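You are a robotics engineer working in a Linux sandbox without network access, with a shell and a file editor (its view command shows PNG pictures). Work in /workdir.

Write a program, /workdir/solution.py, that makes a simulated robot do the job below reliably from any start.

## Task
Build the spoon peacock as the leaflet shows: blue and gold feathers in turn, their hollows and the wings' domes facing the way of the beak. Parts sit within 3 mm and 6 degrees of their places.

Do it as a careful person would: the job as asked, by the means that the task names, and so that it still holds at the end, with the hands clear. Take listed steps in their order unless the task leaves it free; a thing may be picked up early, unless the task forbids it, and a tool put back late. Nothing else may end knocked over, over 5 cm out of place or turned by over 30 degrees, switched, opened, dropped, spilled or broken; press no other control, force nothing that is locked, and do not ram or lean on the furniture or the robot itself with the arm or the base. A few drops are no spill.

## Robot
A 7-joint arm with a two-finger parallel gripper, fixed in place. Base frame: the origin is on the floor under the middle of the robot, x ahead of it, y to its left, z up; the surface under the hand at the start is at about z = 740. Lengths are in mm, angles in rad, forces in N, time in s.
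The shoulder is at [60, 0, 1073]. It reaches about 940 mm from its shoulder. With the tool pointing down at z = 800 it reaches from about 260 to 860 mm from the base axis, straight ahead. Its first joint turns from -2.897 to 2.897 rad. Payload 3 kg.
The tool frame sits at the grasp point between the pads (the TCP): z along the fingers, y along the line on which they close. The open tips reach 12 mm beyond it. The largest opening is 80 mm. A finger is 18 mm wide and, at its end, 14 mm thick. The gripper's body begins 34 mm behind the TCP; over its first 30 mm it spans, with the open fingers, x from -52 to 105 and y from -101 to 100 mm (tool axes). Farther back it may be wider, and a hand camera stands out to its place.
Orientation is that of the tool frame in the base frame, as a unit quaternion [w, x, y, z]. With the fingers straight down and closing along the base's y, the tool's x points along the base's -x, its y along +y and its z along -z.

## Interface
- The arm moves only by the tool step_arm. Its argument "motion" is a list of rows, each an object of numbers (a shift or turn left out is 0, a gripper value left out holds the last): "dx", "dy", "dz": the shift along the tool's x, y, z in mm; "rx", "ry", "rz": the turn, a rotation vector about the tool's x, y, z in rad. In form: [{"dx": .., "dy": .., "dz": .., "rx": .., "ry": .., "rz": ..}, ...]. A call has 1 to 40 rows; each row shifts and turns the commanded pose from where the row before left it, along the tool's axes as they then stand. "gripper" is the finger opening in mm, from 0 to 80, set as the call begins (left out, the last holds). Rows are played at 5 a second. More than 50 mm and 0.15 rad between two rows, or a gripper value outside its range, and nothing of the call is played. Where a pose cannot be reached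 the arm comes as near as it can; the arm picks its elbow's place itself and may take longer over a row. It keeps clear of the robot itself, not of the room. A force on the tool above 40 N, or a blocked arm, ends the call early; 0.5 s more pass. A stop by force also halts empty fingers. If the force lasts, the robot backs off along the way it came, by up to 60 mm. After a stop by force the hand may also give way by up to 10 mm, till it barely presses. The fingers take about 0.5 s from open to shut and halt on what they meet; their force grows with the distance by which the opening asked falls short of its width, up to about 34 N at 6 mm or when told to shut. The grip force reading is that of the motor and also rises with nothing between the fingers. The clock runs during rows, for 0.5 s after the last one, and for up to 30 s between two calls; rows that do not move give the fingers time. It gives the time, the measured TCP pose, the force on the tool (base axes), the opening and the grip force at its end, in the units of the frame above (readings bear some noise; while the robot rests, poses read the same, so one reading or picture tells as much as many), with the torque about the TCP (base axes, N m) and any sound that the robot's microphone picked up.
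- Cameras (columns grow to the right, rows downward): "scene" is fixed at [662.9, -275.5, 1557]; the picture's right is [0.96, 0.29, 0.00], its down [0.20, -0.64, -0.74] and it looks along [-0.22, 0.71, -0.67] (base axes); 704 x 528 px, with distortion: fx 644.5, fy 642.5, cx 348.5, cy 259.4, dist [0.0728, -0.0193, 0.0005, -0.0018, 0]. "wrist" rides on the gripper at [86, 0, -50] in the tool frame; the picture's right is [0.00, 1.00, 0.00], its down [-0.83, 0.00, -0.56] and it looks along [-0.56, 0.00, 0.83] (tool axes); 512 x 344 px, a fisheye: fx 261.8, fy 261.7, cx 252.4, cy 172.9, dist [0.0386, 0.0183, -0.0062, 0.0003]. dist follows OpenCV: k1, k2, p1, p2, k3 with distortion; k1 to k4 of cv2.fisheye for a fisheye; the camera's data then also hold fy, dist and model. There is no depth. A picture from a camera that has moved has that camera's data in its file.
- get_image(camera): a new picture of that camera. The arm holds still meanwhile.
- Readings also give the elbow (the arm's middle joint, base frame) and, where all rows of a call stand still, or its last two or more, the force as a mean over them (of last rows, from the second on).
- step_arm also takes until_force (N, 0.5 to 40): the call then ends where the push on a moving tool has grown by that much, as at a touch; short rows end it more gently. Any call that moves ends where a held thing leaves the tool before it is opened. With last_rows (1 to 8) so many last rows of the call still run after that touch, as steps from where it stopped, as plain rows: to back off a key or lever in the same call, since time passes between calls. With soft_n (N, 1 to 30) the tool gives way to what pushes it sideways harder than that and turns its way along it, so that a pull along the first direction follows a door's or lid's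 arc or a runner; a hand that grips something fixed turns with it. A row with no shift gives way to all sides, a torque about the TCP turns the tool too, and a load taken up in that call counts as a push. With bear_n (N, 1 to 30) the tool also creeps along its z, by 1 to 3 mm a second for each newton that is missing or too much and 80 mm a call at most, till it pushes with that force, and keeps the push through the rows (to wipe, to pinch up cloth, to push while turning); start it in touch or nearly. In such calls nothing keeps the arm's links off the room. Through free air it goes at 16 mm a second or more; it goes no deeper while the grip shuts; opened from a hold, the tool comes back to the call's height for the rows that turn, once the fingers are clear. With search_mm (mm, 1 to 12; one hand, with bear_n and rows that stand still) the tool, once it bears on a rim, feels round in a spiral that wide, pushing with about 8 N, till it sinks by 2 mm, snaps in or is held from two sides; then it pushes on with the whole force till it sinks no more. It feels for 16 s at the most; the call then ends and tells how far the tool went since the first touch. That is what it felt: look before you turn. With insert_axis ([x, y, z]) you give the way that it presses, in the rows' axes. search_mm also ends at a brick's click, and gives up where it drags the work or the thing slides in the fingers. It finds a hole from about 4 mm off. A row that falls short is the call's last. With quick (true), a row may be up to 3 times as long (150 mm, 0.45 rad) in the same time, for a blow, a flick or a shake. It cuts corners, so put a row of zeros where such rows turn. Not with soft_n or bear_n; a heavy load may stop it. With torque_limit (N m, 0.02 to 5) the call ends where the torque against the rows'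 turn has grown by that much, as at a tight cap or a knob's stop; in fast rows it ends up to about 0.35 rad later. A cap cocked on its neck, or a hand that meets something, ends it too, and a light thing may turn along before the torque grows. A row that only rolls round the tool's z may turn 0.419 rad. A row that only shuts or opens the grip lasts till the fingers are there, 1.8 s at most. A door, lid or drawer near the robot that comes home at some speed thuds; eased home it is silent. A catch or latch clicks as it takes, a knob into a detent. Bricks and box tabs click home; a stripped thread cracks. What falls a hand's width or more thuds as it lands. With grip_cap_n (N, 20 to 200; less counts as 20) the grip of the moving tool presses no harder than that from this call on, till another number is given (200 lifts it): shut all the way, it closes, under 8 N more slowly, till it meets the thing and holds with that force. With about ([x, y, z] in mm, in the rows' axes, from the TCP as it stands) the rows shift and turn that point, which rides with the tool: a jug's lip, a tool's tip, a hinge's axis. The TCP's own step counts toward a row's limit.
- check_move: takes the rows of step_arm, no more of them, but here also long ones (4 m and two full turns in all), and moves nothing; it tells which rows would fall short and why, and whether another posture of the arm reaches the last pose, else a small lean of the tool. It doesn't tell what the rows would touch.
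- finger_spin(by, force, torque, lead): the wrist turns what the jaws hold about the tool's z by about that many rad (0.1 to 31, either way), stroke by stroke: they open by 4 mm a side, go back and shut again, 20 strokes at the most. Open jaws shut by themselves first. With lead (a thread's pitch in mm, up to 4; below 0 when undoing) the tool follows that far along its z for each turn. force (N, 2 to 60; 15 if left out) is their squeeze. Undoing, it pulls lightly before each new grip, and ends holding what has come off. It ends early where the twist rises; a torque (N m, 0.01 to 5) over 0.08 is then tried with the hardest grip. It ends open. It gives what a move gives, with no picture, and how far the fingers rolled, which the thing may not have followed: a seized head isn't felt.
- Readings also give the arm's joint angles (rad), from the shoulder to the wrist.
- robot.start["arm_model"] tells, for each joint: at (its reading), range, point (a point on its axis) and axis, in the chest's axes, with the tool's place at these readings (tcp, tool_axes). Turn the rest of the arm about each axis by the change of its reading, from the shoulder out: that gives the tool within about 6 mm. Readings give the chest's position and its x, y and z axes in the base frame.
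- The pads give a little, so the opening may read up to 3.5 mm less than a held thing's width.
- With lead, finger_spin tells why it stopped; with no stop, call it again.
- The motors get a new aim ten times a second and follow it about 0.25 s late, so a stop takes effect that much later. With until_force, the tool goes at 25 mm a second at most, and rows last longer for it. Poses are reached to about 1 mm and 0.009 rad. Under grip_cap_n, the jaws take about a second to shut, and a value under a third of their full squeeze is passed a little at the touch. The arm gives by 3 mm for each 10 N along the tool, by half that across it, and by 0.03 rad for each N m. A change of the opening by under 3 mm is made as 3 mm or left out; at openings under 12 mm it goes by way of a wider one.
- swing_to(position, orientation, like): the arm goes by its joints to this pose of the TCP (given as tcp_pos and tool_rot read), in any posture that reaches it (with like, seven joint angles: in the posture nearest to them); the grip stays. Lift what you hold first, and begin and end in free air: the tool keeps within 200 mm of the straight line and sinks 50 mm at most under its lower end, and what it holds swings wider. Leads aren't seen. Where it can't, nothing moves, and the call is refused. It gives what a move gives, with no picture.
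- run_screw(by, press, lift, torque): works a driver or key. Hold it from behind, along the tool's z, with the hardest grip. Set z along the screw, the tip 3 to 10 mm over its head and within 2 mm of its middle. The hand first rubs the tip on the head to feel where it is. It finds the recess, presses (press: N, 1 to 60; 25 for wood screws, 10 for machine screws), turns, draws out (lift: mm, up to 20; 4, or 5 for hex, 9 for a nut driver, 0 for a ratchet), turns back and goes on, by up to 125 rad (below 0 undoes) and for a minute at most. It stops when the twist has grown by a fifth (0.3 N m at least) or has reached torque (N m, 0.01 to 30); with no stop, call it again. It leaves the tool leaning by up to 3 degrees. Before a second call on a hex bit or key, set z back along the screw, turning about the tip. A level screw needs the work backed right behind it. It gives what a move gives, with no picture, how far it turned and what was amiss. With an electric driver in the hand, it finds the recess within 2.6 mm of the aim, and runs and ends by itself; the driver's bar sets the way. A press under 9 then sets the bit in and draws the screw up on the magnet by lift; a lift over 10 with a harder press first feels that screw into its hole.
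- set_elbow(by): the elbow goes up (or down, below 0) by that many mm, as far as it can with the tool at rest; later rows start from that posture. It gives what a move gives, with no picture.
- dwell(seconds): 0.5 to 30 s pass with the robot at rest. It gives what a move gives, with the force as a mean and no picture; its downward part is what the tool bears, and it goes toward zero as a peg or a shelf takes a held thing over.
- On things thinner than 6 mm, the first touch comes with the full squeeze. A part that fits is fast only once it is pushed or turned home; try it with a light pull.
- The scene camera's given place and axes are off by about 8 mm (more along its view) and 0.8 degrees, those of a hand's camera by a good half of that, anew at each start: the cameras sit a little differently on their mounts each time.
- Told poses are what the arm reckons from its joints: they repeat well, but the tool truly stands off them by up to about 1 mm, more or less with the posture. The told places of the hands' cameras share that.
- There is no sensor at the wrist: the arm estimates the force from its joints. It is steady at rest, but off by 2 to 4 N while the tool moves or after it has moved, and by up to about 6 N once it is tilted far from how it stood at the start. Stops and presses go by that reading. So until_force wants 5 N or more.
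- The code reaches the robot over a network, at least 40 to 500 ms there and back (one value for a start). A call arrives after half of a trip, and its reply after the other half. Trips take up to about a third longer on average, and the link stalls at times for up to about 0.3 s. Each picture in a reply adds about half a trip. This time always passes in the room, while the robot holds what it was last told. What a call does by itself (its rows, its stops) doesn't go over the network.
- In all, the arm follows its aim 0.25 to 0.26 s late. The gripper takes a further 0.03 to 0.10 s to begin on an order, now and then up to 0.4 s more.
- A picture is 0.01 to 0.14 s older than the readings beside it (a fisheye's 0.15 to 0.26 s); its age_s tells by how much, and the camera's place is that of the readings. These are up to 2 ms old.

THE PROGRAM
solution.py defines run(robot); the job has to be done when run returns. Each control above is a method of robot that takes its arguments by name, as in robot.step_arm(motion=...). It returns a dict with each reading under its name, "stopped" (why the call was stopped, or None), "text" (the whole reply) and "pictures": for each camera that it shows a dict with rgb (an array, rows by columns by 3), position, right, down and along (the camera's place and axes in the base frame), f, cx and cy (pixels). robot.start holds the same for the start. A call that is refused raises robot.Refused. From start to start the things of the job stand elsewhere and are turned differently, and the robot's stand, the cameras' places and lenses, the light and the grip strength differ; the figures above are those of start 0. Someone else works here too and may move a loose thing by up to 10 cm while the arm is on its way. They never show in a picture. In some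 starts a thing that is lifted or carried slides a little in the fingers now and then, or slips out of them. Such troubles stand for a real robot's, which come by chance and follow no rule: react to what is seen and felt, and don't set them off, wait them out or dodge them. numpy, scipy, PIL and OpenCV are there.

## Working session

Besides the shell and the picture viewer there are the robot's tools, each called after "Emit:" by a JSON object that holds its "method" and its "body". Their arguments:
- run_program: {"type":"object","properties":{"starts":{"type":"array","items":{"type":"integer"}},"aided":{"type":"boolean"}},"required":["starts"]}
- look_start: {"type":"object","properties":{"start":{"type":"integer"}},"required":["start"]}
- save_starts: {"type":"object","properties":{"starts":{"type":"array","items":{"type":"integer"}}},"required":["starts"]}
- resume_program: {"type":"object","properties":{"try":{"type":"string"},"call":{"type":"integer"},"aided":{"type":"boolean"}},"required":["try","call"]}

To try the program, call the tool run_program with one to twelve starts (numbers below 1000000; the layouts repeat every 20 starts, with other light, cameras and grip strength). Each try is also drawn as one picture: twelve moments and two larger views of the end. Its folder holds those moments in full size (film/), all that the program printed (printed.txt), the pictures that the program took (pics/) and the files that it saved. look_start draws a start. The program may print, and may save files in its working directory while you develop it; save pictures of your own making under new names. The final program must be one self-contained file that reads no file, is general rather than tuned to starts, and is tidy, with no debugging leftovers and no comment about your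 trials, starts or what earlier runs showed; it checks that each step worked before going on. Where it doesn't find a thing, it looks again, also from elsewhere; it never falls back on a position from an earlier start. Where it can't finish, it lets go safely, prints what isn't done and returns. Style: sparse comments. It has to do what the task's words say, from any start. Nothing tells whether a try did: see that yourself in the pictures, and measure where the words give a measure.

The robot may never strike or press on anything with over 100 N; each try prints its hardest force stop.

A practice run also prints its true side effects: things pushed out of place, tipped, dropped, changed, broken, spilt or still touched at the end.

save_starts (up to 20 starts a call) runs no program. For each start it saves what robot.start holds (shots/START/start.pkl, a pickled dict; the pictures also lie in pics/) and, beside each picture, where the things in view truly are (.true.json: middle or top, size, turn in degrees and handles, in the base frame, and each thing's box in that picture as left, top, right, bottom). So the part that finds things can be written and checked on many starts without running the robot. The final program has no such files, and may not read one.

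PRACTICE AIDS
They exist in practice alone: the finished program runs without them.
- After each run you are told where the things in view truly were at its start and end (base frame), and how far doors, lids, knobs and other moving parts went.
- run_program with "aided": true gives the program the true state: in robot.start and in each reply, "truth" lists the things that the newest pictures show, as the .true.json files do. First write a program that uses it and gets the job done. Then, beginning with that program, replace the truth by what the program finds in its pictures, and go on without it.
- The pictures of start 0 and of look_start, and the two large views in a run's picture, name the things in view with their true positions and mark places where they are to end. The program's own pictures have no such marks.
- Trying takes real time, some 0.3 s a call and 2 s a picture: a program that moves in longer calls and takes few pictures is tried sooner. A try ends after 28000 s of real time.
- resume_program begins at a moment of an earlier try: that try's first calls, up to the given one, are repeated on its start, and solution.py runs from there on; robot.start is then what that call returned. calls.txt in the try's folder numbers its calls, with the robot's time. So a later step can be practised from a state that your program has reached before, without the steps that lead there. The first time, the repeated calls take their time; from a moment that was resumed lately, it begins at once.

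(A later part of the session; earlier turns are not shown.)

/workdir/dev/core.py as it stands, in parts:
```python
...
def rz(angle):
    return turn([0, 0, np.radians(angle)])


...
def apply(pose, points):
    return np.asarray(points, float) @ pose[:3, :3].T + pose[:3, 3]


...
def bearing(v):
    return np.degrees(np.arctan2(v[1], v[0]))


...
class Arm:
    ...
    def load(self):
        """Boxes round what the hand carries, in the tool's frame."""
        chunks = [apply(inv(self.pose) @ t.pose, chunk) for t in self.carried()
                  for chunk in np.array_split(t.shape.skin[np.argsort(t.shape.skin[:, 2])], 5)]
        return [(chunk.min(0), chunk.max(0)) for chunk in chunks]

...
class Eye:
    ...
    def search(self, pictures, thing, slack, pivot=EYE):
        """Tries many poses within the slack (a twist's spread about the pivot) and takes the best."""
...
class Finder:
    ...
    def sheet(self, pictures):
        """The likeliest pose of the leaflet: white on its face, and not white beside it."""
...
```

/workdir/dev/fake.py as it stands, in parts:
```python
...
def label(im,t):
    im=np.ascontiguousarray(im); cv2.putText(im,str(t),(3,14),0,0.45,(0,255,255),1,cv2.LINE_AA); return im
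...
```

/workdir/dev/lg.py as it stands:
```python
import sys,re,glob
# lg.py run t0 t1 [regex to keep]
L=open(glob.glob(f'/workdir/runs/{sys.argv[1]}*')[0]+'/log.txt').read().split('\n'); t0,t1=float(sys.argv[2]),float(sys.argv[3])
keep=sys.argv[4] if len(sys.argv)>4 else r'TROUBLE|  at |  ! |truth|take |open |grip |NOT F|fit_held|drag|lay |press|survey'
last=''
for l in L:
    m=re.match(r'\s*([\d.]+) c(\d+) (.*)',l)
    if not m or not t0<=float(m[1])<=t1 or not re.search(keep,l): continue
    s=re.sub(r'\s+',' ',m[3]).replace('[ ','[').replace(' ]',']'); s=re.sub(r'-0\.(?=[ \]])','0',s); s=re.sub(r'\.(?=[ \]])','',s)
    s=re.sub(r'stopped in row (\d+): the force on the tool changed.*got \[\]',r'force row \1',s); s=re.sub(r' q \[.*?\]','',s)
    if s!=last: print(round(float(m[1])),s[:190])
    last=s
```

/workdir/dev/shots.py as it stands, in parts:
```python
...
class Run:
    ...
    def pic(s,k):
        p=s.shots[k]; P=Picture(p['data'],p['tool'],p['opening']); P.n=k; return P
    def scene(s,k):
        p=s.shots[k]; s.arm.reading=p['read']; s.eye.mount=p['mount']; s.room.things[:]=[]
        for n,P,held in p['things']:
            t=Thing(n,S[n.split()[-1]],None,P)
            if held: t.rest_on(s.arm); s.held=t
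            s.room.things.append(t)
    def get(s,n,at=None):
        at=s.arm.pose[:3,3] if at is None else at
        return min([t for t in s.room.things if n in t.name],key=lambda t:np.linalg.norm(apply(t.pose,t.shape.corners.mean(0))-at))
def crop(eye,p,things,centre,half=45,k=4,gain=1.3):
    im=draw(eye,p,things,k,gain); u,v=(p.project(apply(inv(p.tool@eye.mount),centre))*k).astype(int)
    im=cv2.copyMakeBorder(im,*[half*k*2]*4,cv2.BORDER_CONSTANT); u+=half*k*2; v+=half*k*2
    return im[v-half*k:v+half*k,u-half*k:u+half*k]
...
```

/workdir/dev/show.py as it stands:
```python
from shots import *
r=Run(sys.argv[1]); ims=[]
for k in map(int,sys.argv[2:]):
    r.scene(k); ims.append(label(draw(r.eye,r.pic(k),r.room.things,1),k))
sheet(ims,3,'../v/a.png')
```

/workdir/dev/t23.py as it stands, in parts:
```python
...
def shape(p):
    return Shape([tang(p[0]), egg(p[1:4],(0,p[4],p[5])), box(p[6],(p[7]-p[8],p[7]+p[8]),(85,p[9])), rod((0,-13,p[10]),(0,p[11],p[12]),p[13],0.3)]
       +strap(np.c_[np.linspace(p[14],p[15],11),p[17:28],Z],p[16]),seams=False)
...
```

View /workdir/start0/pics/000_scene.png

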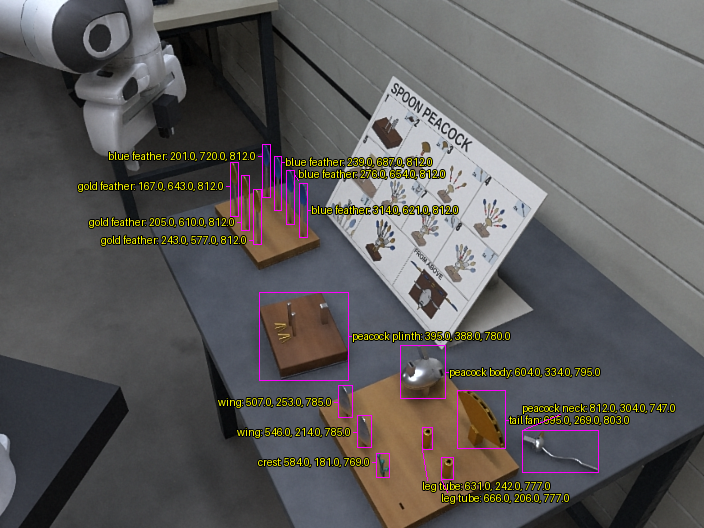

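```bash
cd /workdir && ls runs/024_start41 runs/024_start41/film; python dev/lg.py 024_start49 300 700 | head -90
```

```text
runs/024_start41:
calls.txt
film
film.png
log.txt
pics
printed.txt
shots.pkl
solution.py

runs/024_start41/film:
00_0s.png
01_49s.png
02_98s.png
03_159s.png
04_251s.png
05_395s.png
06_611s.png
07_757s.png
08_936s.png
09_1155s.png
10_1431s.png
11_1744s.png
302  lying 49 [86.1 -234.1 739.3] 0.37 [-1 -0.1 0] truth [611 -134.9 6.8] off [-20.5 85.6 -315.4] tilt 88 vs 87.9
302  [338 -386.2 744.5 51.7 79.9 -66.7] truth [611 -134.9 6.8] off [1.1 0.6 -2.4] tilt 88 vs 88.1
302  grip 12 to plinth [0 38 68 0 0 0]
315  at [0.3 -0.4 57.1 0.1 0.1 -0.1] F [-2.1 0.9 0.7]
315  fit_held 14.76
315 TROUBLE Trouble the fan seems to have slid in the fingers ['advance', 'insert'] [660.2 111.5 903.6]
325  fit_held 16.28
325  truth [289.5 159.1 150.6] off [-0.3 0.1 -1] tilt 24 vs 29.4 open 7.4 vs grip [4 0.2 16 0.2 0.6 -0.2]
325  grip 12 to plinth [0 38 68 0 0 0]
332  at [-0.3 0.6 56.1 0.1 0.1 -0.3] F [-2.1 0.2 2.2]
339  at [-0.2 0.5 25 0 0.1 -0.2] F [0.4 -1.6 9.3]
339  ! force row 9 F [-0.7, 0.5, 4.7] open 7.5
341  at [-2.2 3.9 19.7 0.3 0.5 -0.2] F [-0.3 -0.8 4.7]
341  ! force row 7 F [0.3, 1.1, 4.8] open 7.5
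344  at [-2.8 4.6 19.4 0.3 0.5 -0.2] F [-1.1 0 4.8]
354  at [-1.2 -0.2 22.5 0.1 0.4 0.2] F [-2.7 -2.1 3]
354  ! force row 8 F [-1.6, 2.5, 5.5] open 7.4
357  at [-0.8 0.6 18.4 -0.1 0.2 0.1] F [-2 -2.2 5.5]
357  ! force row 7 F [-1.4, 1.0, 5.4] open 7.5
359  at [-0.6 0.9 18.2 -0.2 0.2 0] F [-0.6 -1.6 5.4]
365  at [-0.1 0.7 22.2 0.1 0.1 0] F [-3 0.1 1.9]
365  ! force row 6 F [-0.2, 2.5, 4.0] open 7.4
368  at [0.3 0.6 22.3 0 0.1 0] F [-2.4 -0.8 4]
368  ! force row 7 F [0.0, 0.3, 4.6] open 7.4
370  at [0.7 0.7 22.5 0 0.1 0] F [-0.3 -0.1 4.6]
372 TROUBLE Trouble the fan did not go in ['advance', 'insert'] [659.9 114.8 904.3]
380  fit_held 3.64
380  truth [295.1 137 153.4] off [1.6 0.2 1.7] tilt 39 vs 44.5 open 7.4 vs grip [2.5 0.3 12.7 -0.1 0.5 -0.1]
380  grip 12 to block [45 70 50 0 0 0]
396  ! force row 7 F [-0.9, -0.1, 4.4] open 7.4
415  ! force row 4 F [-1.3, 0.8, 4.5] open 7.4
417  ! force row 4 F [-1.4, 0.9, 4.4] open 7.4
421 TROUBLE Trouble the fan did not go in ['advance', 'insert'] [695.8 -106.9 877.6]
431  fit_held 0.93
431  truth [294.6 139 148.4] off [1.4 -0.3 1.4] tilt 39 vs 44.3 open 7.4 vs grip [1.9 0.2 12 0 0.6 0]
431  grip 12 to plinth [0 38 68 0 0 0]
438  at [-1.2 -0.2 55 -0.2 0.2 0.2] F [-0.4 0.6 1.9]
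449  at [-0.6 1.2 30.9 0.2 0.3 0.2] F [-0.6 -2.8 30.1]
459  at [-0.1 0 28.7 -0.1 -0.3 0.1] F [1 -2.2 15.5]
470  at [-2.9 1.1 30.5 0.2 0.1 0.3] F [-1.8 -4.4 29.1]
472 TROUBLE Trouble the fan did not go in ['advance', 'insert'] [661.2 117.4 886.7]
483  fit_held 0.29
483  truth [294 140.6 146] off [1.6 -0.4 -0.8] tilt 38 vs 44.1 open 7.4 vs grip [1.7 0.1 11.8 0.1 0.6 0.1]
483  grip 12 to plinth [0 38 68 0 0 0]
491  at [-0.4 0.6 56.4 -0.2 -0.1 0.2] F [-0.9 0.9 1.2]
497  at [0.3 -0.3 25.1 -0.3 -0.2 0] F [0.4 -0.3 7.9]
497  ! force row 7 F [0.8, 0.9, 2.3] open 7.5
499  at [-1.6 1.3 23.9 -0.1 -0.2 0] F [-1.1 0.6 2.3]
499  ! force row 7 F [0.6, 0.1, 5.7] open 7.5
501  at [-2.5 3.3 23.9 -0.3 -0.2 -0.1] F [-0.2 0.6 5.7]
512  at [-0.7 0.7 31.3 0.3 0.2 0] F [-2 -3.3 29.6]
523  at [-0.4 0.7 26.9 0.2 0.1 0] F [-0.5 -2.3 12.9]
524 TROUBLE Trouble the fan did not go in ['advance', 'insert'] [659.8 113.1 895.9]
533  fit_held 1.15
533  truth [295 136.9 144.9] off [2.9 -0.2 -0.3] tilt 36 vs 43.8 open 7.4 vs grip [1.1 0.1 10.7 0.1 1.4 0.1]
533  grip 12 to plinth [0 38 68 0 0 0]
539  at [-0.8 -0.8 56.2 -0.1 0.2 0.2] F [0.2 1.8 1.6]
546  at [0.8 0 22.1 0.2 -0.2 0.2] F [-1.5 0.2 1.7]
546  ! force row 11 F [2.5, -0.3, 2.0] open 7.5
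549  at [0.7 0.7 6.5 0.3 -0.5 -0.2] F [-0.3 2.5 2]
549  ! force row 7 F [0.5, 0.8, -0.6] open 7.4
551  at [1.4 0.4 5.1 0.2 -0.3 -0.1] F [-0.9 0.3 -0.6]
560  at [0 0.1 21.6 0 0.3 -0.3] F [-1.2 1.1 2.8]
563  at [0.5 1 -2.6 0 0 -0.1] F [2.1 -4.8 18.5]
575  [0 0.4 0.6 -0.1 -0.1 0.1] truth [60.2 38.4 55.4] off [60.3 -0.1 -26.2] tilt 59 vs 0.4
575 TROUBLE Trouble the fan is not where it was put ['advance'] [635.8 86.3 921.8]
583  [-0.1 0.4 0.1 -0.1 0 0] truth [60.6 38.5 55.5] off [60.7 0 -25.6] tilt 59 vs 0.3
606  lying 112 [662.1 45.3 740.2] 0.48 [0.1 -1 0] truth [60.6 38.5 55.5] off [34.5 -24.2 29.8] tilt 59 vs 89.9
620  lying 115 [852.1 287.2 740.2] 0.31 [0 -1 -0.1] truth [60.6 38.5 55.5] off [226 -67.9 246.3] tilt 59 vs 93.6
633  lying 118 [843.4 342.7 740.2] 0.33 [0 -1 -0.1] truth [60.6 38.5 55.5] off [-72.4 -77.1 332] tilt 59 vs 94.7
633 NOT FOUND fan the fan was not found [{'name': 'tail fan', 'centre': [646.0, 54.0, 796.0], 'size': [97.0, 15.0, 82.0], 'yaw': -103.0, 'tilt': 59, 'foot_top_z': [733.0, 858.0]}]
633 survey
633  ! None ['out of reach, approached as far as the arm can: row 6 (row 6: the arm is stretched; short by 10.0 mm and 0.0 rad)'] F [-1.8, 1.3, 2.3] open 24.3
671  [0.1 0.1 -0.1 -0.1 0 0] truth [60.5 38.1 56.6] off [60.3 0 -24.2] tilt 59 vs 0.1
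677  lying 130 [256.1 40.7 740.2] 0.39 [0 -1 -0.1] truth [60.5 38.1 56.6] off [-29.7 -19 -452.8] tilt 59 vs 93.9
681  lying 131 [161.7 -200.8 740.2] 0.49 [0 -1 -0.1] truth [60.5 38.1 56.6] off [558.4 -57.9 102.7] tilt 59 vs 93.8
693  lying 132 [924.4 -22.4 740.2] 0.45 [0.1 -1 -0.1] truth [60.5 38.1 56.6] off [269.7 -35.2 106] tilt 59 vs 93.7
```

```bash
cd /workdir && for s in 41 42 45 47 48 52; do echo == $s; python dev/lg.py 024_start$s 0 3000 'TROUBLE|NOT F' | cut -c1-150 | awk '{k=$0; sub(/^[0-9]+ /,"",k); sub(/\[[-0-9. ]*\]$/,"",k); if(k!=l) print; l=k}' | head -14; done
```

```text
== 41
690 TROUBLE Trouble the neck did not go in ['advance', 'insert'] [501.3 207.2 874.5]
807 TROUBLE Moved the fingers did not get hold of the crest ['advance', 'pick', 'take2', 'take'] [458 -362.2 814.9]
== 42
325 TROUBLE Trouble the gold feather seems to have slid in the fingers ['advance', 'insert'] [614.2 -95.6 968.3]
752 TROUBLE Trouble no clear way was found ['advance', 'pick', 'take2', 'take', 'travel2', 'travel', 'find'] [513.2 -25.6 906.1]
905 TROUBLE Trouble the neck did not go in ['advance', 'insert'] [425.4 -296.4 873.3]
1005 TROUBLE Moved the fingers did not get hold of the crest ['advance', 'pick', 'take2', 'take'] [435.6 -239.4 814.8]
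== 45
458 TROUBLE Slipped the tube slipped out of the fingers ['advance', 'insert', 'travel2', 'travel', 'play'] [517.1 -428 918.3]
502 TROUBLE Slipped the tube slipped out of the fingers ['advance', 'inspect', 'travel2', 'travel', 'play'] [574.1 -403.3 910.1]
525 TROUBLE Trouble no grip suits the tube ['advance', 'plan'] [561.3 -334.7 950.4]
== 47
486 TROUBLE Trouble the blue feather seems to have slid in the fingers ['advance', 'insert'] [540.7 499.9 925.3]
525 TROUBLE Trouble the blue feather is not where it was put ['advance'] [550.7 337.4 1029.4]
601 TROUBLE Trouble the blue feather did not go in ['advance', 'insert'] [846.1 120.6 879.6]
695 TROUBLE Slipped the blue feather slipped out of the fingers ['advance', 'lay', 'travel2', 'travel', 'play'] [424.9 552.5 826.3]
768 TROUBLE Trouble the blue feather did not go in ['advance', 'insert'] [847.3 123.6 842.8]
1196 TROUBLE Slipped the neck slipped out of the fingers ['advance', 'insert', 'travel2', 'travel', 'play'] [355.7 591.1 991.5]
1210 NOT FOUND neck the neck was not found [{'name': 'peacock neck', 'centre': [359.0, 595.0, 794.0], 'size': [16.0, 36.0, 102.0], 'yaw': 144.0, 'tilt
1279 TROUBLE Trouble no grip suits the neck ['advance', 'plan'] [266.9 -93.5 938.2]
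== 48
916 TROUBLE Moved the fingers did not get hold of the crest ['advance', 'pick', 'take2', 'take'] [688.8 162.2 815.2]
== 52
881 TROUBLE Moved the fingers did not get hold of the crest ['advance', 'pick', 'take2', 'take'] [386.7 -435.8 815.3]
```

```bash
cd /workdir && tail -n 30 runs/024_start41/calls.txt | cut -c1-200; grep -n "crest" runs/024_start41/log.txt | head -5
```

```text
1032 1693.6 s step_arm
1033 1695.0 s step_arm
1034 1697.9 s step_arm
1035 1700.0 s step_arm
1036 1700.0 s get_image
1037 1702.5 s step_arm
1038 1702.6 s get_image
1039 1704.9 s step_arm
1040 1705.0 s get_image
1041 1707.3 s step_arm
1042 1707.4 s get_image
1043 1711.0 s step_arm
1044 1711.1 s get_image
1045 1714.8 s step_arm
1046 1714.9 s get_image
1047 1719.0 s step_arm
1048 1719.0 s get_image
1049 1727.3 s step_arm
1050 1727.4 s get_image
1051 1730.8 s step_arm
1052 1730.9 s get_image
1053 1734.8 s step_arm
1054 1734.8 s get_image
1055 1736.7 s step_arm
1056 1736.8 s get_image
1057 1738.5 s step_arm
1058 1739.9 s step_arm
1059 1741.1 s step_arm
1060 1742.5 s step_arm
1061 1743.9 s step_arm
380: 791.7 c511 plan crest 
382: 791.7 c511 take crest 
383: 798.0 c514    fit [170] block 0.72 [ 0.2 -0.1 -0.3 -0.   0.   0.1] crest 0.66 [-0.  -0.3  0.  -1.6  0.1 -0. ]
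384: 800.0 c516    fit [170, 171] block 0.72 [-0.1  0.   0.2 -0.   0.  -0. ] crest 0.67 [-0.  -0.3  0.1 -1.7  0.1 -0.2]
386: 807.0 c521 TROUBLE Moved the fingers did not get hold of the crest ['advance', 'pick', 'take2', 'take'] [ 458.  -362.2  814.9]
```

```bash
cd /workdir && python dev/lg.py 024_start47 440 1300 | cut -c1-170 | grep -v "^[0-9]* *\[.*truth" | head -100
```

```text
441  at [0.2 1.5 47 -0.4 -0.1 -0.1] F [4.8 0.5 -0.8]
441  fit_held 0.56
448  at [-0.1 -0.1 14 -0.1 0.2 0.1] F [5 2.2 1]
450  at [-0.3 0 -0.4 0 0.2 0.1] F [3.3 0.5 2.8]
464  grip 0 to fan [-27.5 0 20 0 -54 0]
464 take blue feather 
480  open 6.3 err [0.1 0 -0.3 0 0 0] F [2.7 -0.9 -0.3]
486  at [1 0.2 47.7 -0.4 0.3 -0.1] F [-3.1 2.3 -0.8]
486 TROUBLE Trouble the blue feather seems to have slid in the fingers ['advance', 'insert'] [540.7 499.9 925.3]
495  fit_held 4.9
495  truth [-221.6 158.5 186.8] off [-5.9 -0.3 -14.8] tilt 36 vs 30.7 open 4.8 vs grip [0.2 -1.5 0 -3.3 0 1]
495  grip 8 to fan [-27.5 0 20 0 -54 0]
501  at [1 0 47.2 0.1 -0.1 0] F [-1.5 1.6 -1.8]
509  at [-0.1 0.1 14.8 0.2 -0.1 -0.1] F [-2.8 2.6 0.4]
511  at [-0.2 -0.1 -0.3 0.2 0.2 -0.1] F [-3.4 3.6 2]
525 TROUBLE Trouble the blue feather is not where it was put ['advance'] [550.7 337.4 1029.4]
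552  lying 108 [597.9 455 741.4] 1.05 [0 -1 0] truth [-74.6 75.2 2.3] off [-0.6 0.3 0.1] tilt 87 vs 87.2
552  grip 20 to block [80 -70 4 0 0 0]
552 take blue feather 
569  open 26.4 err [-0.2 0 0.4 0 -0.1 0] F [0.2 0 -0.5]
582  fit_held 0.43
582  truth [-235.1 182.4 206.6] off [0.3 0 -0.3] tilt 3 vs 2.1 open 26.4 vs grip [-0.6 0.1 0.7 -0.3 0.2 -0.1]
582  grip 23 to block [80 -70 4 0 0 0]
598  ! force row 6 F [3.1, -0.3, -3.3] open 26.4
601 TROUBLE Trouble the blue feather did not go in ['advance', 'insert'] [846.1 120.6 879.6]
610  fit_held 1.5
610  truth [-235.1 182.4 206.6] off [0.6 -0.5 -0.5] tilt 4 vs 2.8 open 26.4 vs grip [-1 0.2 0.9 -0.7 0.9 0.4]
610  grip 23 to block [80 -70 4 0 0 0]
634  ! force row 6 F [4.7, 0.5, -2.1] open 26.4
638 TROUBLE Trouble the blue feather did not go in ['advance', 'insert'] [846 121.8 878.2]
647  fit_held 2.08
647  truth [-233.3 181.6 205.7] off [0 -1.7 -1.6] tilt 5 vs 4.0 open 26.4 vs grip [-1.8 0.2 0.9 -0.7 2.1 0.7]
647  grip 23 to block [80 -70 4 0 0 0]
666  ! force row 7 F [2.5, 2.3, -3.4] open 26.1
676 TROUBLE Trouble the blue feather did not go in ['advance', 'insert'] [845.2 118.9 874.1]
684  fit_held 3.75
684  truth [-241.7 208 215.6] off [0.3 -1.5 -1.4] tilt 23 vs 21.8 open 26.1 vs grip [-3.2 0.2 0.6 -0.1 4.8 1]
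684  grip 23 to None [394.3 650.8 769.1 -17.7 118.1 -118.1]
684 lay blue feather 
684  ! stopped in row 33: the held thing left the tool; the commanded pose is now the measured one ['heard: thud'] F [0.7, -0.6, -3.3] open 0.0
695 TROUBLE Slipped the blue feather slipped out of the fingers ['advance', 'lay', 'travel2', 'travel', 'play'] [424.9 552.5 826.3]
720  lying 140 [232.2 513.2 741.4] 1.17 [0 -1 0] truth [-310.2 -229.2 2.8] off [0.3 0.4 0.5] tilt 87 vs 87.5
720  grip 8 to block [80 -70 4 0 0 0]
720 take blue feather 
734  open 4.8 err [0 0 -0.1 0 0.2 0] F [1.8 -1.5 -0.3]
744  fit_held 1.34
744  truth [-207.4 108.7 125.9] off [0.6 1 0] tilt 88 vs 88.3 open 4.8 vs grip [0.1 0.4 -0.5 0.8 -0.5 -0.2]
744  grip 23 to block [80 -70 4 0 0 0]
768 TROUBLE Trouble the blue feather did not go in ['advance', 'insert'] [847.3 123.6 842.8]
781  fit_held 1.93
781  truth [-208 112.2 123.9] off [-0.4 3 -3.2] tilt 88 vs 87.8 open 4.5 vs grip [-1.2 0.2 -1.6 -1 0 -1.2]
781  grip 23 to block [80 -70 4 0 0 0]
805  ! force row 6 F [4.6, 1.0, -6.1] open 4.5
837  grip 1 to fan [-27.5 0 20 0 -54 0]
837 take blue feather 
852  open 6.3 err [-0.1 0 0 0 -0.1 0] F [0.5 -0.4 1.1]
866  at [0.3 -0.9 47.3 0.7 0.3 -0.1] F [-4.5 0.2 -3.3]
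866  fit_held 1.02
876  at [-0.5 -1.2 14.4 0.6 -0.3 -0.8] F [-3.1 1.5 -3.1]
878  at [-0.3 -1 -0.6 0.2 -0.3 -0.6] F [-1.9 1.5 0.5]
902  grip 1 to plinth [-12 -16 28 0 0 0]
902 take tube 
918  open 11.1 err [0.3 0 0.3 0 0.1 0] F [0.3 -1.3 -1.2]
927  at [0.4 -0.9 80.1 0 0.2 -0.2] F [-0.9 2.2 -1]
927  fit_held 0.68
938  at [0.4 0.6 46.4 -0.2 0.3 -0.1] F [1.6 0.3 -2.3]
940  at [0.4 0.5 36.6 -0.3 0.3 -0.1] F [1.1 1.1 -1]
950  grip 6 to plinth [12 -16 28 0 0 0]
950 take tube 
964  open 11.1 err [0.4 0 -0.6 0 -0.3 0] F [2.6 -0.1 -1.8]
973  at [-0.2 1 79.8 -0.1 -0.1 0.2] F [0.2 1.2 -1.6]
973  fit_held 0.71
984  at [0.2 0.2 45.7 0.2 0.1 -0.2] F [-1.2 2.6 -2.2]
986  at [0.4 0.4 36.4 0 0 -0.2] F [0.2 1.7 -1.6]
995  grip 0 to plinth [0 -16 62 0 0 0]
995 take body 
1010  open 12.3 err [-0.4 0 0.4 0 0.2 0] F [2.9 -0.2 -0.5]
1018  at [-0.5 0.6 46.1 0.2 0.1 0.3] F [-0.3 1.2 -1.3]
1018  fit_held 0.48
1025  at [0.1 0.4 12.5 0.1 0.1 -0.1] F [-0.8 0.2 -1.5]
1027  at [-0.1 0.6 1.3 0.2 0 -0.1] F [1 -1.6 7.4]
1037  grip 0 to body [16.3 12.1 50.5 0 45 0]
1037 take wing 
1050  open 34.2 err [-0.1 0 0 0 0 0] F [2.3 -0.2 -2.1]
1058  at [-0.5 0.7 45 -0.1 -0.5 -0.5] F [2.7 1.6 -2.5]
1058  fit_held 0.78
1065  at [-0.1 0.1 11 0.1 -0.3 0.2] F [3.2 2.9 -0.5]
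1067  at [-0.1 -0.2 0.8 0.9 -0.2 0.4] F [2.8 4 2]
1078  grip 1 to body [-16.3 12.1 50.5 0 -45 0]
1078 take wing 
1090  open 34.5 err [0.1 0 -0.3 0 0.1 0] F [3.4 -1.8 -1.2]
1101  at [1 0.4 45.3 0.1 0.7 0] F [-2.8 4 -1.7]
1101  fit_held 0.48
1107  at [0.1 0.3 11.2 0.2 -0.1 -0.2] F [-2.1 3.3 0.3]
1110  at [-0.6 0 0.8 0.5 -0.4 0] F [-5 3.9 1.4]
1121  grip 6 to rack [-50 -40 4 0 0 180]
1121 take neck 
1135  open 5.7 err [-0.2 0 0.3 0 -0.1 0] F [3.3 2.1 -0.4]
1147  fit_held 0.94
1147  truth [-223.3 195.6 232.7] off [0.3 -0.6 -0.4] tilt 18 vs 18.7 open 5.7 vs grip [-0.2 0.7 -0.3 0 0.1 -0.2]
```

```bash
cd /workdir && python dev/lg.py 024_start41 600 810 '.' | cut -c1-220 | head -70
```

```text
604  study 0.51
604  [0 -0.1 1.2 3.1 -4 -0.8] truth [-48.3 -8.7 140.9] off [-0.5 0.3 0] tilt 50 vs 49.4
604 plan neck 
604  grip 10 to None [485.1 77.9 767 -70.6 63.3 68.3]
604 take neck 
613  fit [137] neck 0.59 [0 -0.6 -0.5 -0.2 0 0.4]
615  fit [137, 138] neck 0.56 [0 -0.1 0 0 0 0.1]
618  creep [-0.4 -0.6 0.2] [0.4 -0.3 -0.4]
620  open 5.9 err [0.1 0 0.2 0 -0.1 0] F [-0.3 0.3 2.5]
622 lay neck 
634 find neck 
646  lying 139 [486.5 147.7 767.5] 0.94 [-1 -0.1 0] truth [-222.1 -82.4 28.1] off [2.2 0.2 -0.7] tilt 88 vs 89.6
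646  [483.7 78.5 767.4 -72.8 63.2 64.8] truth [-222.1 -82.4 28.1] off [2.2 0.2 -0.7] tilt 88 vs 89.6
646 plan neck 
646  grip 6 to rack [-75 40 4 0 0 180]
646 take neck 
655  fit [142] neck 0.57 [-0.1 0.1 -0.2 -0.1 0 0.3]
656  fit [142, 143] neck 0.58 [0 0.1 -0.1 0 0 0]
660  creep [-0.5 0.4 0] [0.2 0.1 -0.3]
661  open 5.8 err [0.2 0 -0.2 0 0.1 0] F [1.8 0.3 2.1]
663 inspect neck
674  fit_held 0.91
674  truth [-28.5 200.6 264] off [2.3 -0.6 0.5] tilt 26 vs 28.4 open 5.8 vs grip [0.3 0.5 -0.4 0.2 0.2 0.6]
674 plan neck 
674  grip 22 to rack [-75 40 4 0 0 180]
674 insert neck 
683  fit [147] rack 0.81 [0.2 0 0 0 0 0.1]
684  fit [147, 148] rack 0.83 [0 -0.1 -0.1 0 0 0]
687  creep [0.4 0 0.4] [0.2 0.1 -0.3]
687  ! force row 5 F [-0.7, -1.2, 1.5] open 5.8
688  fit [149] rack 0.79 [0.2 -0.1 0.2 0 0 0]
688 withdraw neck 
690 TROUBLE Trouble the neck did not go in ['advance', 'insert'] [501.3 207.2 874.5]
690 inspect neck
700  fit_held 5.4
700  fit ['c'] neck 0.53 [0.1 0 0 0.1 0 -0.1]
700  truth [-27.5 200.6 264] off [-2.5 -1.3 1.1] tilt 26 vs 27.2 open 5.8 vs grip [-1.6 0.4 2.7 -0.4 -0.9 0.4]
700 plan neck 
700  grip 22 to rack [-75 40 4 0 0 180]
700 insert neck 
709  fit [153] rack 0.82 [0 0.2 0 0 0 0.1]
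711  fit [153, 154] rack 0.83 [-0.1 0 0 0 0 -0.1]
713  creep [0.6 0.1 -0.2] [-0.1 -0.1 -0.5]
713  ! force row 6 F [-1.9, 0.1, 3.2] open 5.8
715  fit [155] rack 0.80 [-0.1 0.1 0 0 0 0]
715 withdraw neck 
719  creep [0.1 0.2 -0.1] [-0.1 0.1 -0.4]
719  ! force row 6 F [-0.7, -0.7, 3.4] open 5.8
720  fit [156] rack 0.81 [0.3 -0.1 -0.1 0 0 0]
720 withdraw neck 
724  creep [0.4 0.5 -0.4] [-0.2 -0.2 0.3]
726  fit [157] rack 0.80 [-0.2 0.2 0.2 0 0 0]
728  fit [158] rack 0.81 [0.2 -0.1 -0.2 0 0 0]
732  [0 0 0 0 0 0] F [-1.7 -0.1 3.2]
732 study neck
741  study 0.43
741  [-0.2 0 1.1 3.9 -0.8 1.7] truth [-314.4 -73 56.1] off [-0.7 -0.6 0.2] tilt 3 vs 4.1
741 plan neck 
741  grip 1 to body [0 -21.9 53 0 0 0]
741 take neck 
748  fit [161] rack 0.82 [0.1 0.3 0.2 0 0 0.1] neck 0.54 [0.2 -0.1 0 -0.5 -0.3 -0.8]
750  fit [161, 162] rack 0.82 [0 0 0.1 0 0 0] neck 0.57 [0.3 -0.1 -0.1 -0.3 -0.3 -1.1]
753  creep [0.2 0.1 0.2] [0.2 0.2 0.1]
755  open 11.8 err [0.3 0 0.1 0 0 0] F [-1.8 0 0.4]
757  fit [163] rack 0.79 [0.1 -0.1 0 0 0 0]
757 insert neck 
770  fit [164] plinth 0.72 [0 -0.3 0 0 0 0.2] body 0.53 [-0.1 0.2 0.1 0.2 0 0.3]
770  at [0.2 -0.6 44.6 0 -0.1 0.1] F [1.8 0.2 2.8]
770  fit_held 0.41
772  fit [164, 165] plinth 0.70 [0 0.2 -0.2 0 0 -0.1] body 0.54 [-0.1 0.3 0 0.2 0 0.4]
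```

```bash
cd /workdir && sed -n 378,392p runs/024_start41/log.txt | cut -c1-250; sed -n 514,523p runs/024_start41/calls.txt; ls runs/024_start41/pics | wc -l; cd dev && python - <<'E'
from shots import *
r=Run('024_start41'); ims=[]
for k in (170,171):
    r.scene(k); t=r.get('crest'); p=r.pic(k)
    c=apply(t.pose,(0,0,33))
    ims.append(crop(r.eye,p,[],c,60,4)); ims.append(crop(r.eye,p,[t],c,60,4))
sheet(ims,4,'../v/a.png')
print([x for x in r.shots[171]['truth'] if 'crest' in x['name']])
E
```

```text
 791.7 c511     study 0.4
 791.7 c511    [0.1 0.1 0.4 3.2 0.3 0.4] truth [  0.2 -52.9 166. ] off [ 0.2 -0.4 -0.8] tilt 3 vs 3.7
 791.7 c511 plan crest 
 791.7 c511    grip 3 to neck [ 0. -4. 87.  0.  0.  0.]
 791.7 c511 take crest 
 798.0 c514    fit [170] block 0.72 [ 0.2 -0.1 -0.3 -0.   0.   0.1] crest 0.66 [-0.  -0.3  0.  -1.6  0.1 -0. ]
 800.0 c516    fit [170, 171] block 0.72 [-0.1  0.   0.2 -0.   0.  -0. ] crest 0.67 [-0.  -0.3  0.1 -1.7  0.1 -0.2]
 803.0 c518    creep [-0.1 -0.  -0.1] [ 0.2 -0.   0.5]
 807.0 c521 TROUBLE Moved the fingers did not get hold of the crest ['advance', 'pick', 'take2', 'take'] [ 458.  -362.2  814.9]
 807.0 c521 survey
 830.9 c536 find crest 
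 830.9 c536 study crest
 842.8 c540     study 0.67
 842.8 c540    [-0.  -0.  -0.1  2.3  0.1  0.2] truth [ 270.7 -106.3   29.3] off [ 0.3 -0.1 -0.2] tilt 2 vs 2.3
 842.8 c540    [ 458.1 -362.6  744.     1.9   -1.7  -87.9] truth [ 270.7 -106.3   29.3] off [ 0.3 -0.1 -0.2] tilt 2 vs 2.3
514 798.1 s get_image
515 800.0 s step_arm
516 800.1 s get_image
517 801.9 s step_arm
518 803.0 s step_arm
519 804.4 s step_arm
520 805.6 s step_arm
521 807.0 s step_arm
522 810.0 s step_arm
523 812.0 s step_arm
766
[{'name': 'crest', 'centre': [458.0, -363.0, 769.0], 'size': [27.0, 5.0, 50.0], 'yaw': -88.0, 'tilt': 0, 'foot_top_z': [744.0, 794.0]}]
```

View /workdir/v/a.png

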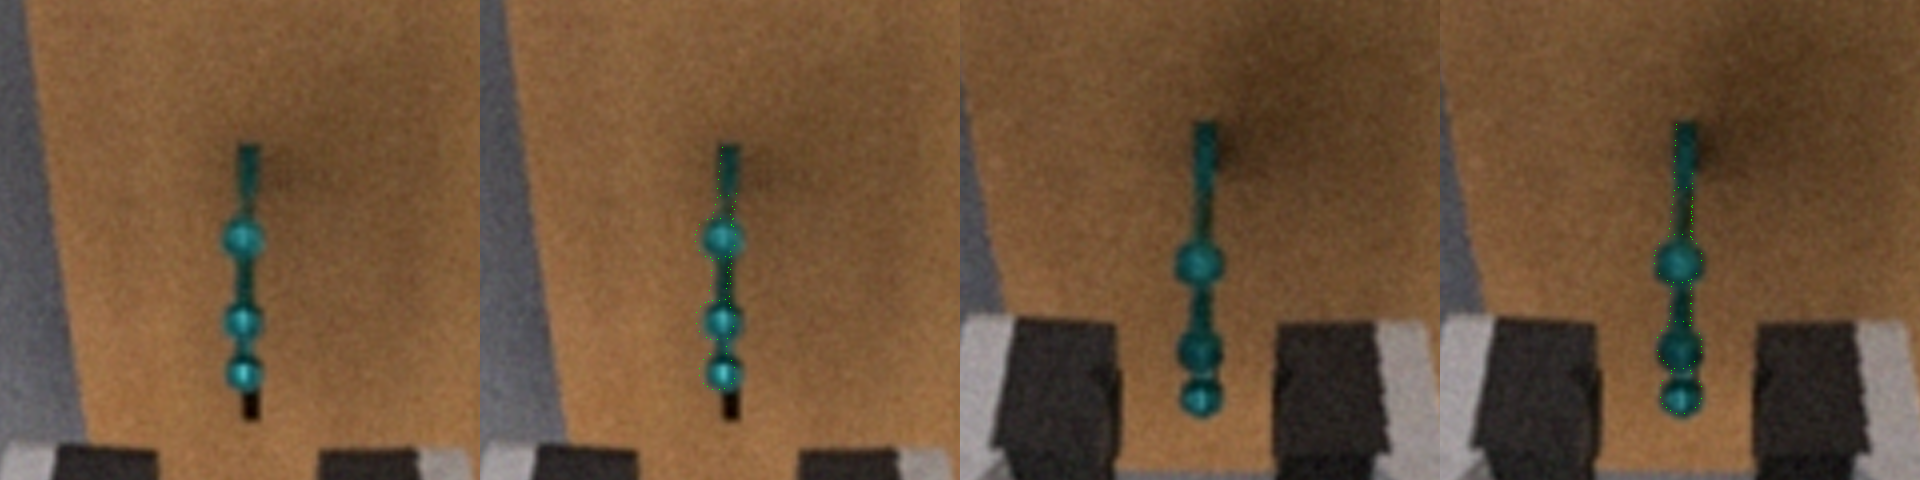

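```bash
cd /workdir && python - <<'E'
import glob,re,numpy as np
for d in sorted(glob.glob('runs/024_*')):
    name='';out=[]
    for l in open(d+'/log.txt'):
        m=re.search(r' find (\w+ ?\w*)',l)
        if m: name=m[1].strip()
        m=re.search(r'lying (\d+) \[(.*?)\] ([\d.]+) .*off \[(.*?)\]',l)
        if m:
            off=np.linalg.norm(np.array(m[4].split(),float))
            out.append(f"{name.split()[-1][:2]}{m[1]}:{m[3]}{'T' if off<8 else ''}")
    print(d[-2:],*out[:22])
E
cd dev; python - <<'E'
import pickle,numpy as np
np.set_printoptions(precision=0,suppress=True)
from core import *
W=pickle.load(open('worlds.pkl','rb'))
for n in range(20):
    w=W[n]; c=np.mean([w[k][:2,3] for k in ('block','rack','plinth')],axis=0); b=bearing(c)
    print(n,round(b),*[f"{k[:3]} {apply(rz(-b),w[k][:3,3])[:2]}" for k in ('block','rack','plinth','leaflet','neck')], round(bearing(w['leaflet'][:2,1])-b))
E
```

```text
40 ne15:0.0 ne15:0.0 ne18:0.84T wi162:0.97T wi167:1.09T wi175:0.86T
41 ne15:0.86T ne139:0.94T
42 ne15:0.89T ne22:0.71T ne28:0.77T
43 ne15:0.73T ne18:0.0 ne18:0.0 ne20:0.55 ne22:0.64
44 ne15:0.75T ne18:0.48 ne20:0.0 ne22:0.0 ne22:0.74
45 ne15:0.76T tu100:1.0T tu108:0.91T
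46 ne15:0.82T ne205:0.0 ne205:0.65
47 ne15:0.79T ne24:0.83T fe108:1.05T fe140:1.17T ne243:0.0 ne243:0.0 ne243:0.0 ne243:0.55 ne245:0.64 ne246:0.0 ne247:0.55
48 ne15:0.79T
49 ne15:0.78T ne31:0.36 ne34:0.72T ne37:0.41 ne40:0.0T ne43:0.32 ne46:0.58 ne47:0.0T ne47:0.62 ne48:0.54 ne49:0.37 fa112:0.48 fa115:0.31 fa118:0.33 fa130:0.39 fa131:0.49 fa132:0.45 fa134:0.36 fa135:0.34
50 ne15:0.74T ne18:0.0 ne21:0.0 ne23:0.0
52 ne14:0.81T ne23:0.8T
0 46 blo [ 608. -265.] rac [616. 279.] pli [554. -14.] lea [740.  65.] nec [ 805. -423.] 0
1 -10 blo [ 578. -229.] rac [465. 218.] pli [579.  11.] lea [700.  57.] nec [428. -46.] 9
2 4 blo [ 496. -259.] rac [614. 232.] pli [589.  27.] lea [742. -46.] nec [305.  14.] -4
3 30 blo [ 638. -282.] rac [616. 273.] pli [628.   9.] lea [842.  24.] nec [808. -64.] 10
4 47 blo [ 598. -255.] rac [487. 186.] pli [686.  68.] lea [823.  74.] nec [547.  20.] 6
5 -15 blo [ 593. -272.] rac [459. 253.] pli [597.  19.] lea [745.  25.] nec [ 403. -124.] 21
6 41 blo [ 670. -233.] rac [468. 199.] pli [697.  34.] lea [814. -36.] nec [ 371. -190.] 4
7 33 blo [ 808. -245.] rac [665. 271.] pli [701. -26.] lea [887. 165.] nec [ 612. -113.] 10
8 34 blo [ 730. -220.] rac [604. 221.] pli [723.  -1.] lea [867. 142.] nec [ 465. -179.] 11
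9 -7 blo [ 542. -311.] rac [398. 127.] pli [607. 184.] lea [ 748. -122.] nec [ 386. -340.] 11
10 51 blo [ 438. -230.] rac [627. 221.] pli [494.   9.] lea [734.  28.] nec [ 660. -440.] -2
11 36 blo [ 518. -230.] rac [581. 239.] pli [595.  -9.] lea [781.  11.] nec [ 611. -372.] -1
12 -15 blo [ 538. -263.] rac [489. 273.] pli [433. -11.] lea [ 735. -105.] nec [596. -85.] 33
13 39 blo [ 634. -250.] rac [643. 250.] pli [538.  -1.] lea [ 794. -100.] nec [ 374. -260.] 9
14 47 blo [ 694. -243.] rac [646. 240.] pli [599.   3.] lea [913.  29.] nec [ 541. -406.] 3
15 30 blo [ 739. -253.] rac [508. 248.] pli [589.   5.] lea [743. 160.] nec [626. -63.] 3
16 38 blo [ 751. -261.] rac [718. 271.] pli [730. -10.] lea [951.  64.] nec [ 537. -198.] 5
17 33 blo [ 674. -257.] rac [559. 248.] pli [692.  10.] lea [926. -79.] nec [813. -96.] 10
18 10 blo [ 555. -249.] rac [469. 223.] pli [504.  26.] lea [724.  -2.] nec [ 404. -307.] -10
19 43 blo [ 604. -212.] rac [566. 201.] pli [644.  11.] lea [774. -19.] nec [493.  -2.] 3
```

```bash
cd /workdir && grep -n -B6 "TROUBLE Moved the plinth" runs/024_start46/log.txt | cut -c1-200 | head -24; python - <<'E'
import pickle,glob,numpy as np
np.set_printoptions(precision=2,suppress=True,linewidth=200)
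for d in sorted(glob.glob('/workdir/shots/*/start.pkl'),key=lambda s:int(s.split('/')[-2]))[:20]:
    s=pickle.load(open(d,'rb')); c=s['pictures']['scene']; ahead=c['position']+c['along']*(740-c['position'][2])/c['along'][2]
    print(d.split('/')[-2],np.round(c['position']),c['along'],round(np.linalg.norm(ahead-c['position'])),round(np.degrees(np.arctan2(c['along'][1],c['along'][0])-np.arctan2(ahead[1],ahead[0]))),c['f'],c['rgb'].shape[:2], np.round(s['tcp_pos']))
E
```

```text
367- 949.2 c482     fit_held 1.26
368- 949.2 c482    truth [ 22.6 158.5 260.2] off [ 1.8 -0.9  0.3] tilt 12 vs 9.9 open 5.8 vs grip [-0.3 -0.6 -0.1  0.3 -0.1 -0.2]
369- 949.2 c482 plan neck 
370- 949.2 c482    grip 23 to body [  0.  -21.9  53.    0.    0.    0. ]
371- 949.2 c482 insert neck  
372- 957.1 c484    fit [162] plinth 0.23 [ 0.8 -0.4 -0.   0.   0.   0. ] body 0.48 [ 0.   0.1 -0.1  0.4  0.1 -0.1]
373: 957.1 c484 TROUBLE Moved the plinth is not where it was ['advance', 'insert', 'refit2', 'refit'] [ 478.5  447.3 1001.3]
--
376-1012.0 c505     fit_held 1.63
377-1012.0 c505    truth [ 22.3 159.6 259.2] off [-1.4 -1.  -1.5] tilt 8 vs 9.2 open 5.8 vs grip [-1.1 -0.5 -0.5  0.  -0.7 -0.5]
378-1012.0 c505 plan neck 
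379-1012.0 c505    grip 23 to body [  0.  -21.9  53.    0.    0.    0. ]
380-1012.0 c505 insert neck  
381-1021.8 c508    fit [173] plinth 0.28 [ 1.8 -0.6 -0.1  0.   0.  -0.1] body 0.44 [-0.   0.1 -0.   0.8  0.1  0.1]
382:1021.8 c508 TROUBLE Moved the plinth is not where it was ['advance', 'insert', 'refit2', 'refit'] [ 479.5  448.3 1001.4]
--
386-1073.0 c529    fit ['c'] neck 0.54 [-0.7  0.1  0.1 -0.   0.3  0.5]
387-1073.0 c529    truth [ 21.9 166.3 258.1] off [-5.9 -0.  -2.8] tilt 0 vs 7.7 open 5.8 vs grip [-2.8 -0.5 -1.2 -1.1 -2.4 -1.4]
388-1073.0 c529 plan neck 
389-1073.0 c529    grip 23 to body [  0.  -21.9  53.    0.    0.    0. ]
390-1073.0 c529 insert neck  
391-1082.7 c532    fit [184] plinth 0.36 [ 0.5 -0.6 -0.   0.   0.   0. ] body 0.44 [ 0.   0.1 -0.   0.8  0.2  0. ]
392:1082.7 c532 TROUBLE Moved the plinth is not where it was ['advance', 'insert', 'refit2', 'refit'] [478.7 446.2 999.5]
0 [ 663. -276. 1557.] [-0.22  0.71 -0.67] 1221 51 644.5 (528, 704) [ 138.  456. 1024.]
1 [ 301.  180. 1686.] [ 0.22 -0.22 -0.95] 995 -41 473.2 (528, 704) [ 346. -236. 1048.]
2 [  92.  -91. 2036.] [ 0.31  0.1  -0.94] 1371 13 708.2 (528, 704) [456. -68. 991.]
3 [ 319.  155. 1773.] [ 0.16  0.14 -0.98] 1057 9 592.9 (528, 704) [ 478. -158. 1062.]
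4 [ 223.  328. 1767.] [ 0.1   0.01 -0.99] 1033 -40 452.3 (528, 704) [ 383.  111. 1095.]
5 [  -2.  -98. 2032.] [ 0.39 -0.04 -0.92] 1404 10 708.2 (528, 704) [ 413. -200. 1041.]
6 [ 371.   80. 1745.] [-0.03  0.26 -0.96] 1042 51 566.7 (528, 704) [ 115.  531. 1076.]
7 [ 530.   59. 1716.] [ 0.08  0.32 -0.94] 1035 43 514.0 (528, 704) [ 392.  287. 1091.]
8 [ 162.  196. 2053.] [ 0.27  0.11 -0.96] 1374 -11 708.2 (528, 704) [ 402.  270. 1072.]
9 [ 193. -666. 1560.] [ 0.35  0.54 -0.77] 1068 66 488.5 (528, 704) [ 447.  -25. 1020.]
10 [ 417. -468. 1436.] [-0.02  0.84 -0.54] 1284 34 708.2 (528, 704) [ 317.  461. 1077.]
11 [ 143.  429. 1717.] [ 0.25 -0.15 -0.96] 1021 -66 512.9 (528, 704) [526.  -8. 990.]
12 [ 164. -278. 1764.] [ 0.21  0.06 -0.98] 1050 46 607.9 (528, 704) [556.  13. 998.]
13 [ 359.  151. 1728.] [ 0.11  0.19 -0.98] 1012 24 562.1 (528, 704) [ 189.  469. 1003.]
14 [ 374.  187. 1757.] [-0.    0.29 -0.96] 1062 37 574.4 (528, 704) [ 469.  122. 1042.]
15 [ 200.  282. 1776.] [ 0.24  0.02 -0.97] 1068 -29 454.8 (528, 704) [ 407.  264. 1018.]
16 [ 197.  493. 1762.] [ 0.32 -0.09 -0.94] 1084 -52 509.6 (528, 704) [ 396.  -40. 1095.]
17 [ 445.   52. 1773.] [ 0.02  0.25 -0.97] 1066 52 523.8 (528, 704) [ 269.  389. 1048.]
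18 [ -39.  122. 2051.] [ 0.37 -0.03 -0.93] 1414 -14 708.2 (528, 704) [ 455.   90. 1002.]
19 [ 208.  239. 1707.] [ 0.24  0.16 -0.96] 1008 -8 690.2 (528, 704) [  73.  377. 1062.]
```

```bash
cd /workdir/dev && python show.py 024_start46 161 162 172 173 183 184; sed -n 355,366p ../runs/024_start46/log.txt | cut -c1-200
```

```text
 906.7 c462    [0. 0. 0. 0. 0. 0.] q [ 1.1  0.5  0.1  1.9 -1.2  1.   1.1] F [-0.6 -2.6 -1.2]
 906.7 c462 study wing
 914.2 c466     study 0.52
 914.2 c466    [-0.1 -0.1  0.8  3.1 -4.1 -0.3] truth [-48.   -9.3 140.3] off [-0.4 -0.  -0.1] tilt 50 vs 49.4
 914.2 c466 plan neck 
 914.2 c466    grip 10 to body [  0.  -21.9  53.    0.    0.    0. ]
 914.2 c466 take neck 
 921.4 c469    fit [157] neck 0.54 [ 0.1 -0.6  0.6  0.  -0.1 -0.6]
 924.1 c471    fit [157, 158] neck 0.49 [ 0.2 -0.1 -0.1 -0.2 -0.1 -0.6]
 928.7 c473    creep [-0.5  0.5 -0.2] [-0.  -0.  -0.1]
 930.5 c474    open 5.8 err [-0.1  0.  -0.1 -0.  -0.4 -0. ] q [ 0.5  0.3  0.2  2.8 -2.   0.9 -0.1] F [-3.1 -3.7  2.3]
 933.1 c475 inspect neck
```

View /workdir/v/a.png

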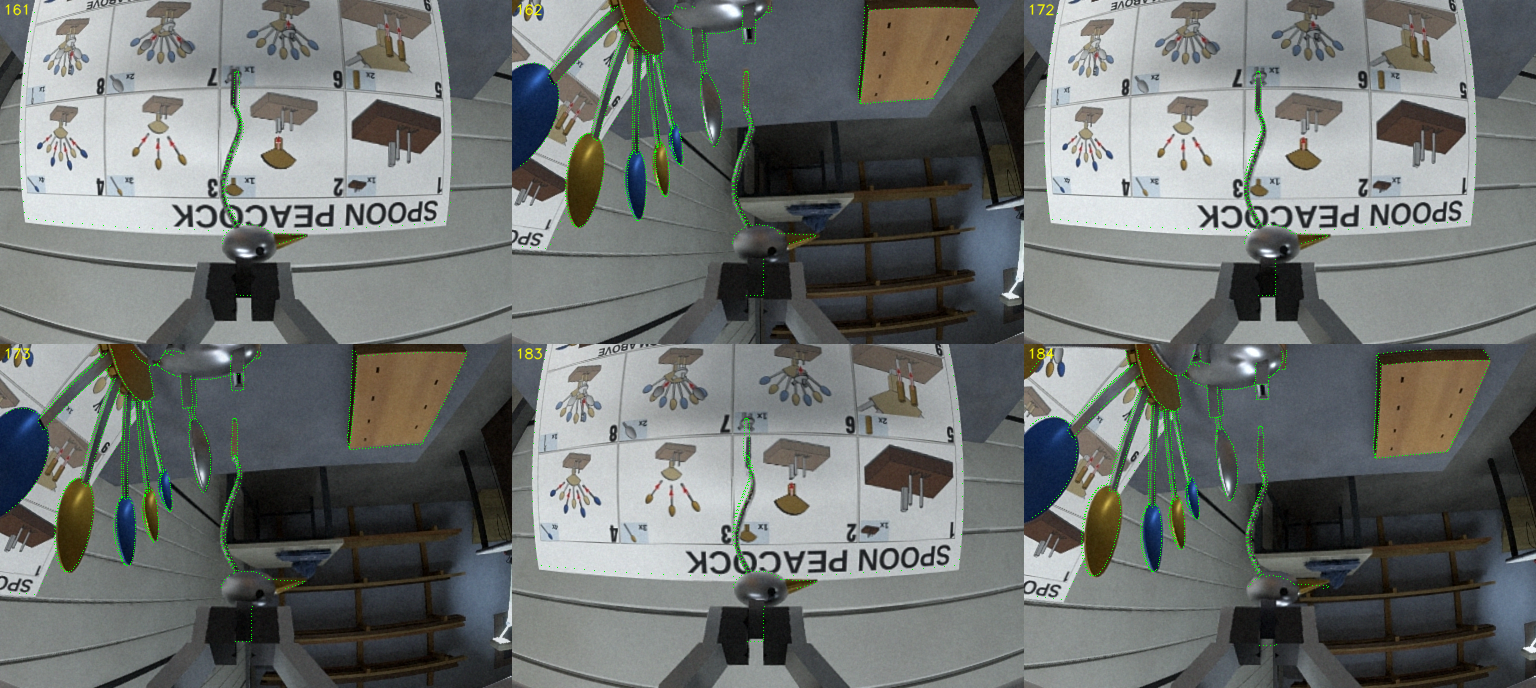

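```bash
cd /workdir/dev && awk '$1>585 && $1<812' ../runs/024_start47/log.txt | grep -E "fit \[[0-9]+\] block|force on" | cut -c1-100 | head -30; python - <<'E'
from shots import *
ims=[]
for run,ks in (('024_start47',(117,118,119,125,131)),('024_start41',(148,149,155,156,157))):
    r=Run(run)
    for k in ks:
        r.scene(k); t=r.held; p=r.pic(k); c=apply(t.pose,(0,0,4))
        ims.append(label(crop(r.eye,p,[],c,24,8,1.5),k))
    for k in ks:
        r.scene(k); t=r.held; p=r.pic(k); c=apply(t.pose,(0,0,4))
        ims.append(label(crop(r.eye,p,[t],c,24,8,1.5),k))
sheet(ims,5,'../v/a.png')
E
```

```text
 592.3 c330    fit [115] block 0.69 [ 0.2 -0.5 -0.2 -0.   0.  -0.2]
 597.7 c336    ! stopped in row 6: the force on the tool changed by as much as was asked; the comman
 599.7 c337    fit [117] block 0.72 [ 0.4  0.  -0.1 -0.  -0.   0. ]
 618.1 c346    fit [121] block 0.70 [-0.2 -0.2 -0.  -0.   0.   0.1]
 624.3 c352    fit [123] block 0.69 [ 0.3  0.2 -0.1 -0.  -0.  -0.1]
 629.9 c357    fit [124] block 0.67 [-0.3  0.1  0.  -0.   0.   0. ]
 633.9 c361    ! stopped in row 6: the force on the tool changed by as much as was asked; the comman
 635.8 c362    fit [125] block 0.72 [ 0.1 -0.1  0.1 -0.   0.   0. ]
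 655.6 c372    fit [129] block 0.69 [ 0.1  0.  -0.1 -0.  -0.   0.1]
 661.8 c378    fit [131] block 0.67 [0.  0.5 0.1 0.  0.  0. ]
 665.8 c382    ! stopped in row 7: the force on the tool changed by as much as was asked; the comman
 668.0 c383    fit [132] block 0.67 [ 0.2 -0.5 -0.  -0.  -0.  -0.1]
 673.9 c388    fit [133] block 0.67 [-0.1 -0.   0.1  0.   0.   0.1]
 759.4 c426    fit [148] block 0.83 [ 0.2 -0.1 -0.   0.   0.   0.1]
 765.8 c432    fit [150] block 0.82 [-0.  0.  0. -0. -0. -0.]
 796.9 c443    fit [154] block 0.82 [-0.2  0.2  0.   0.   0.  -0. ]
 805.4 c452    ! stopped in row 6: the force on the tool changed by as much as was asked; the comman
 807.2 c453    fit [156] block 0.82 [-0.1 -0.1 -0.   0.   0.  -0.1]
```

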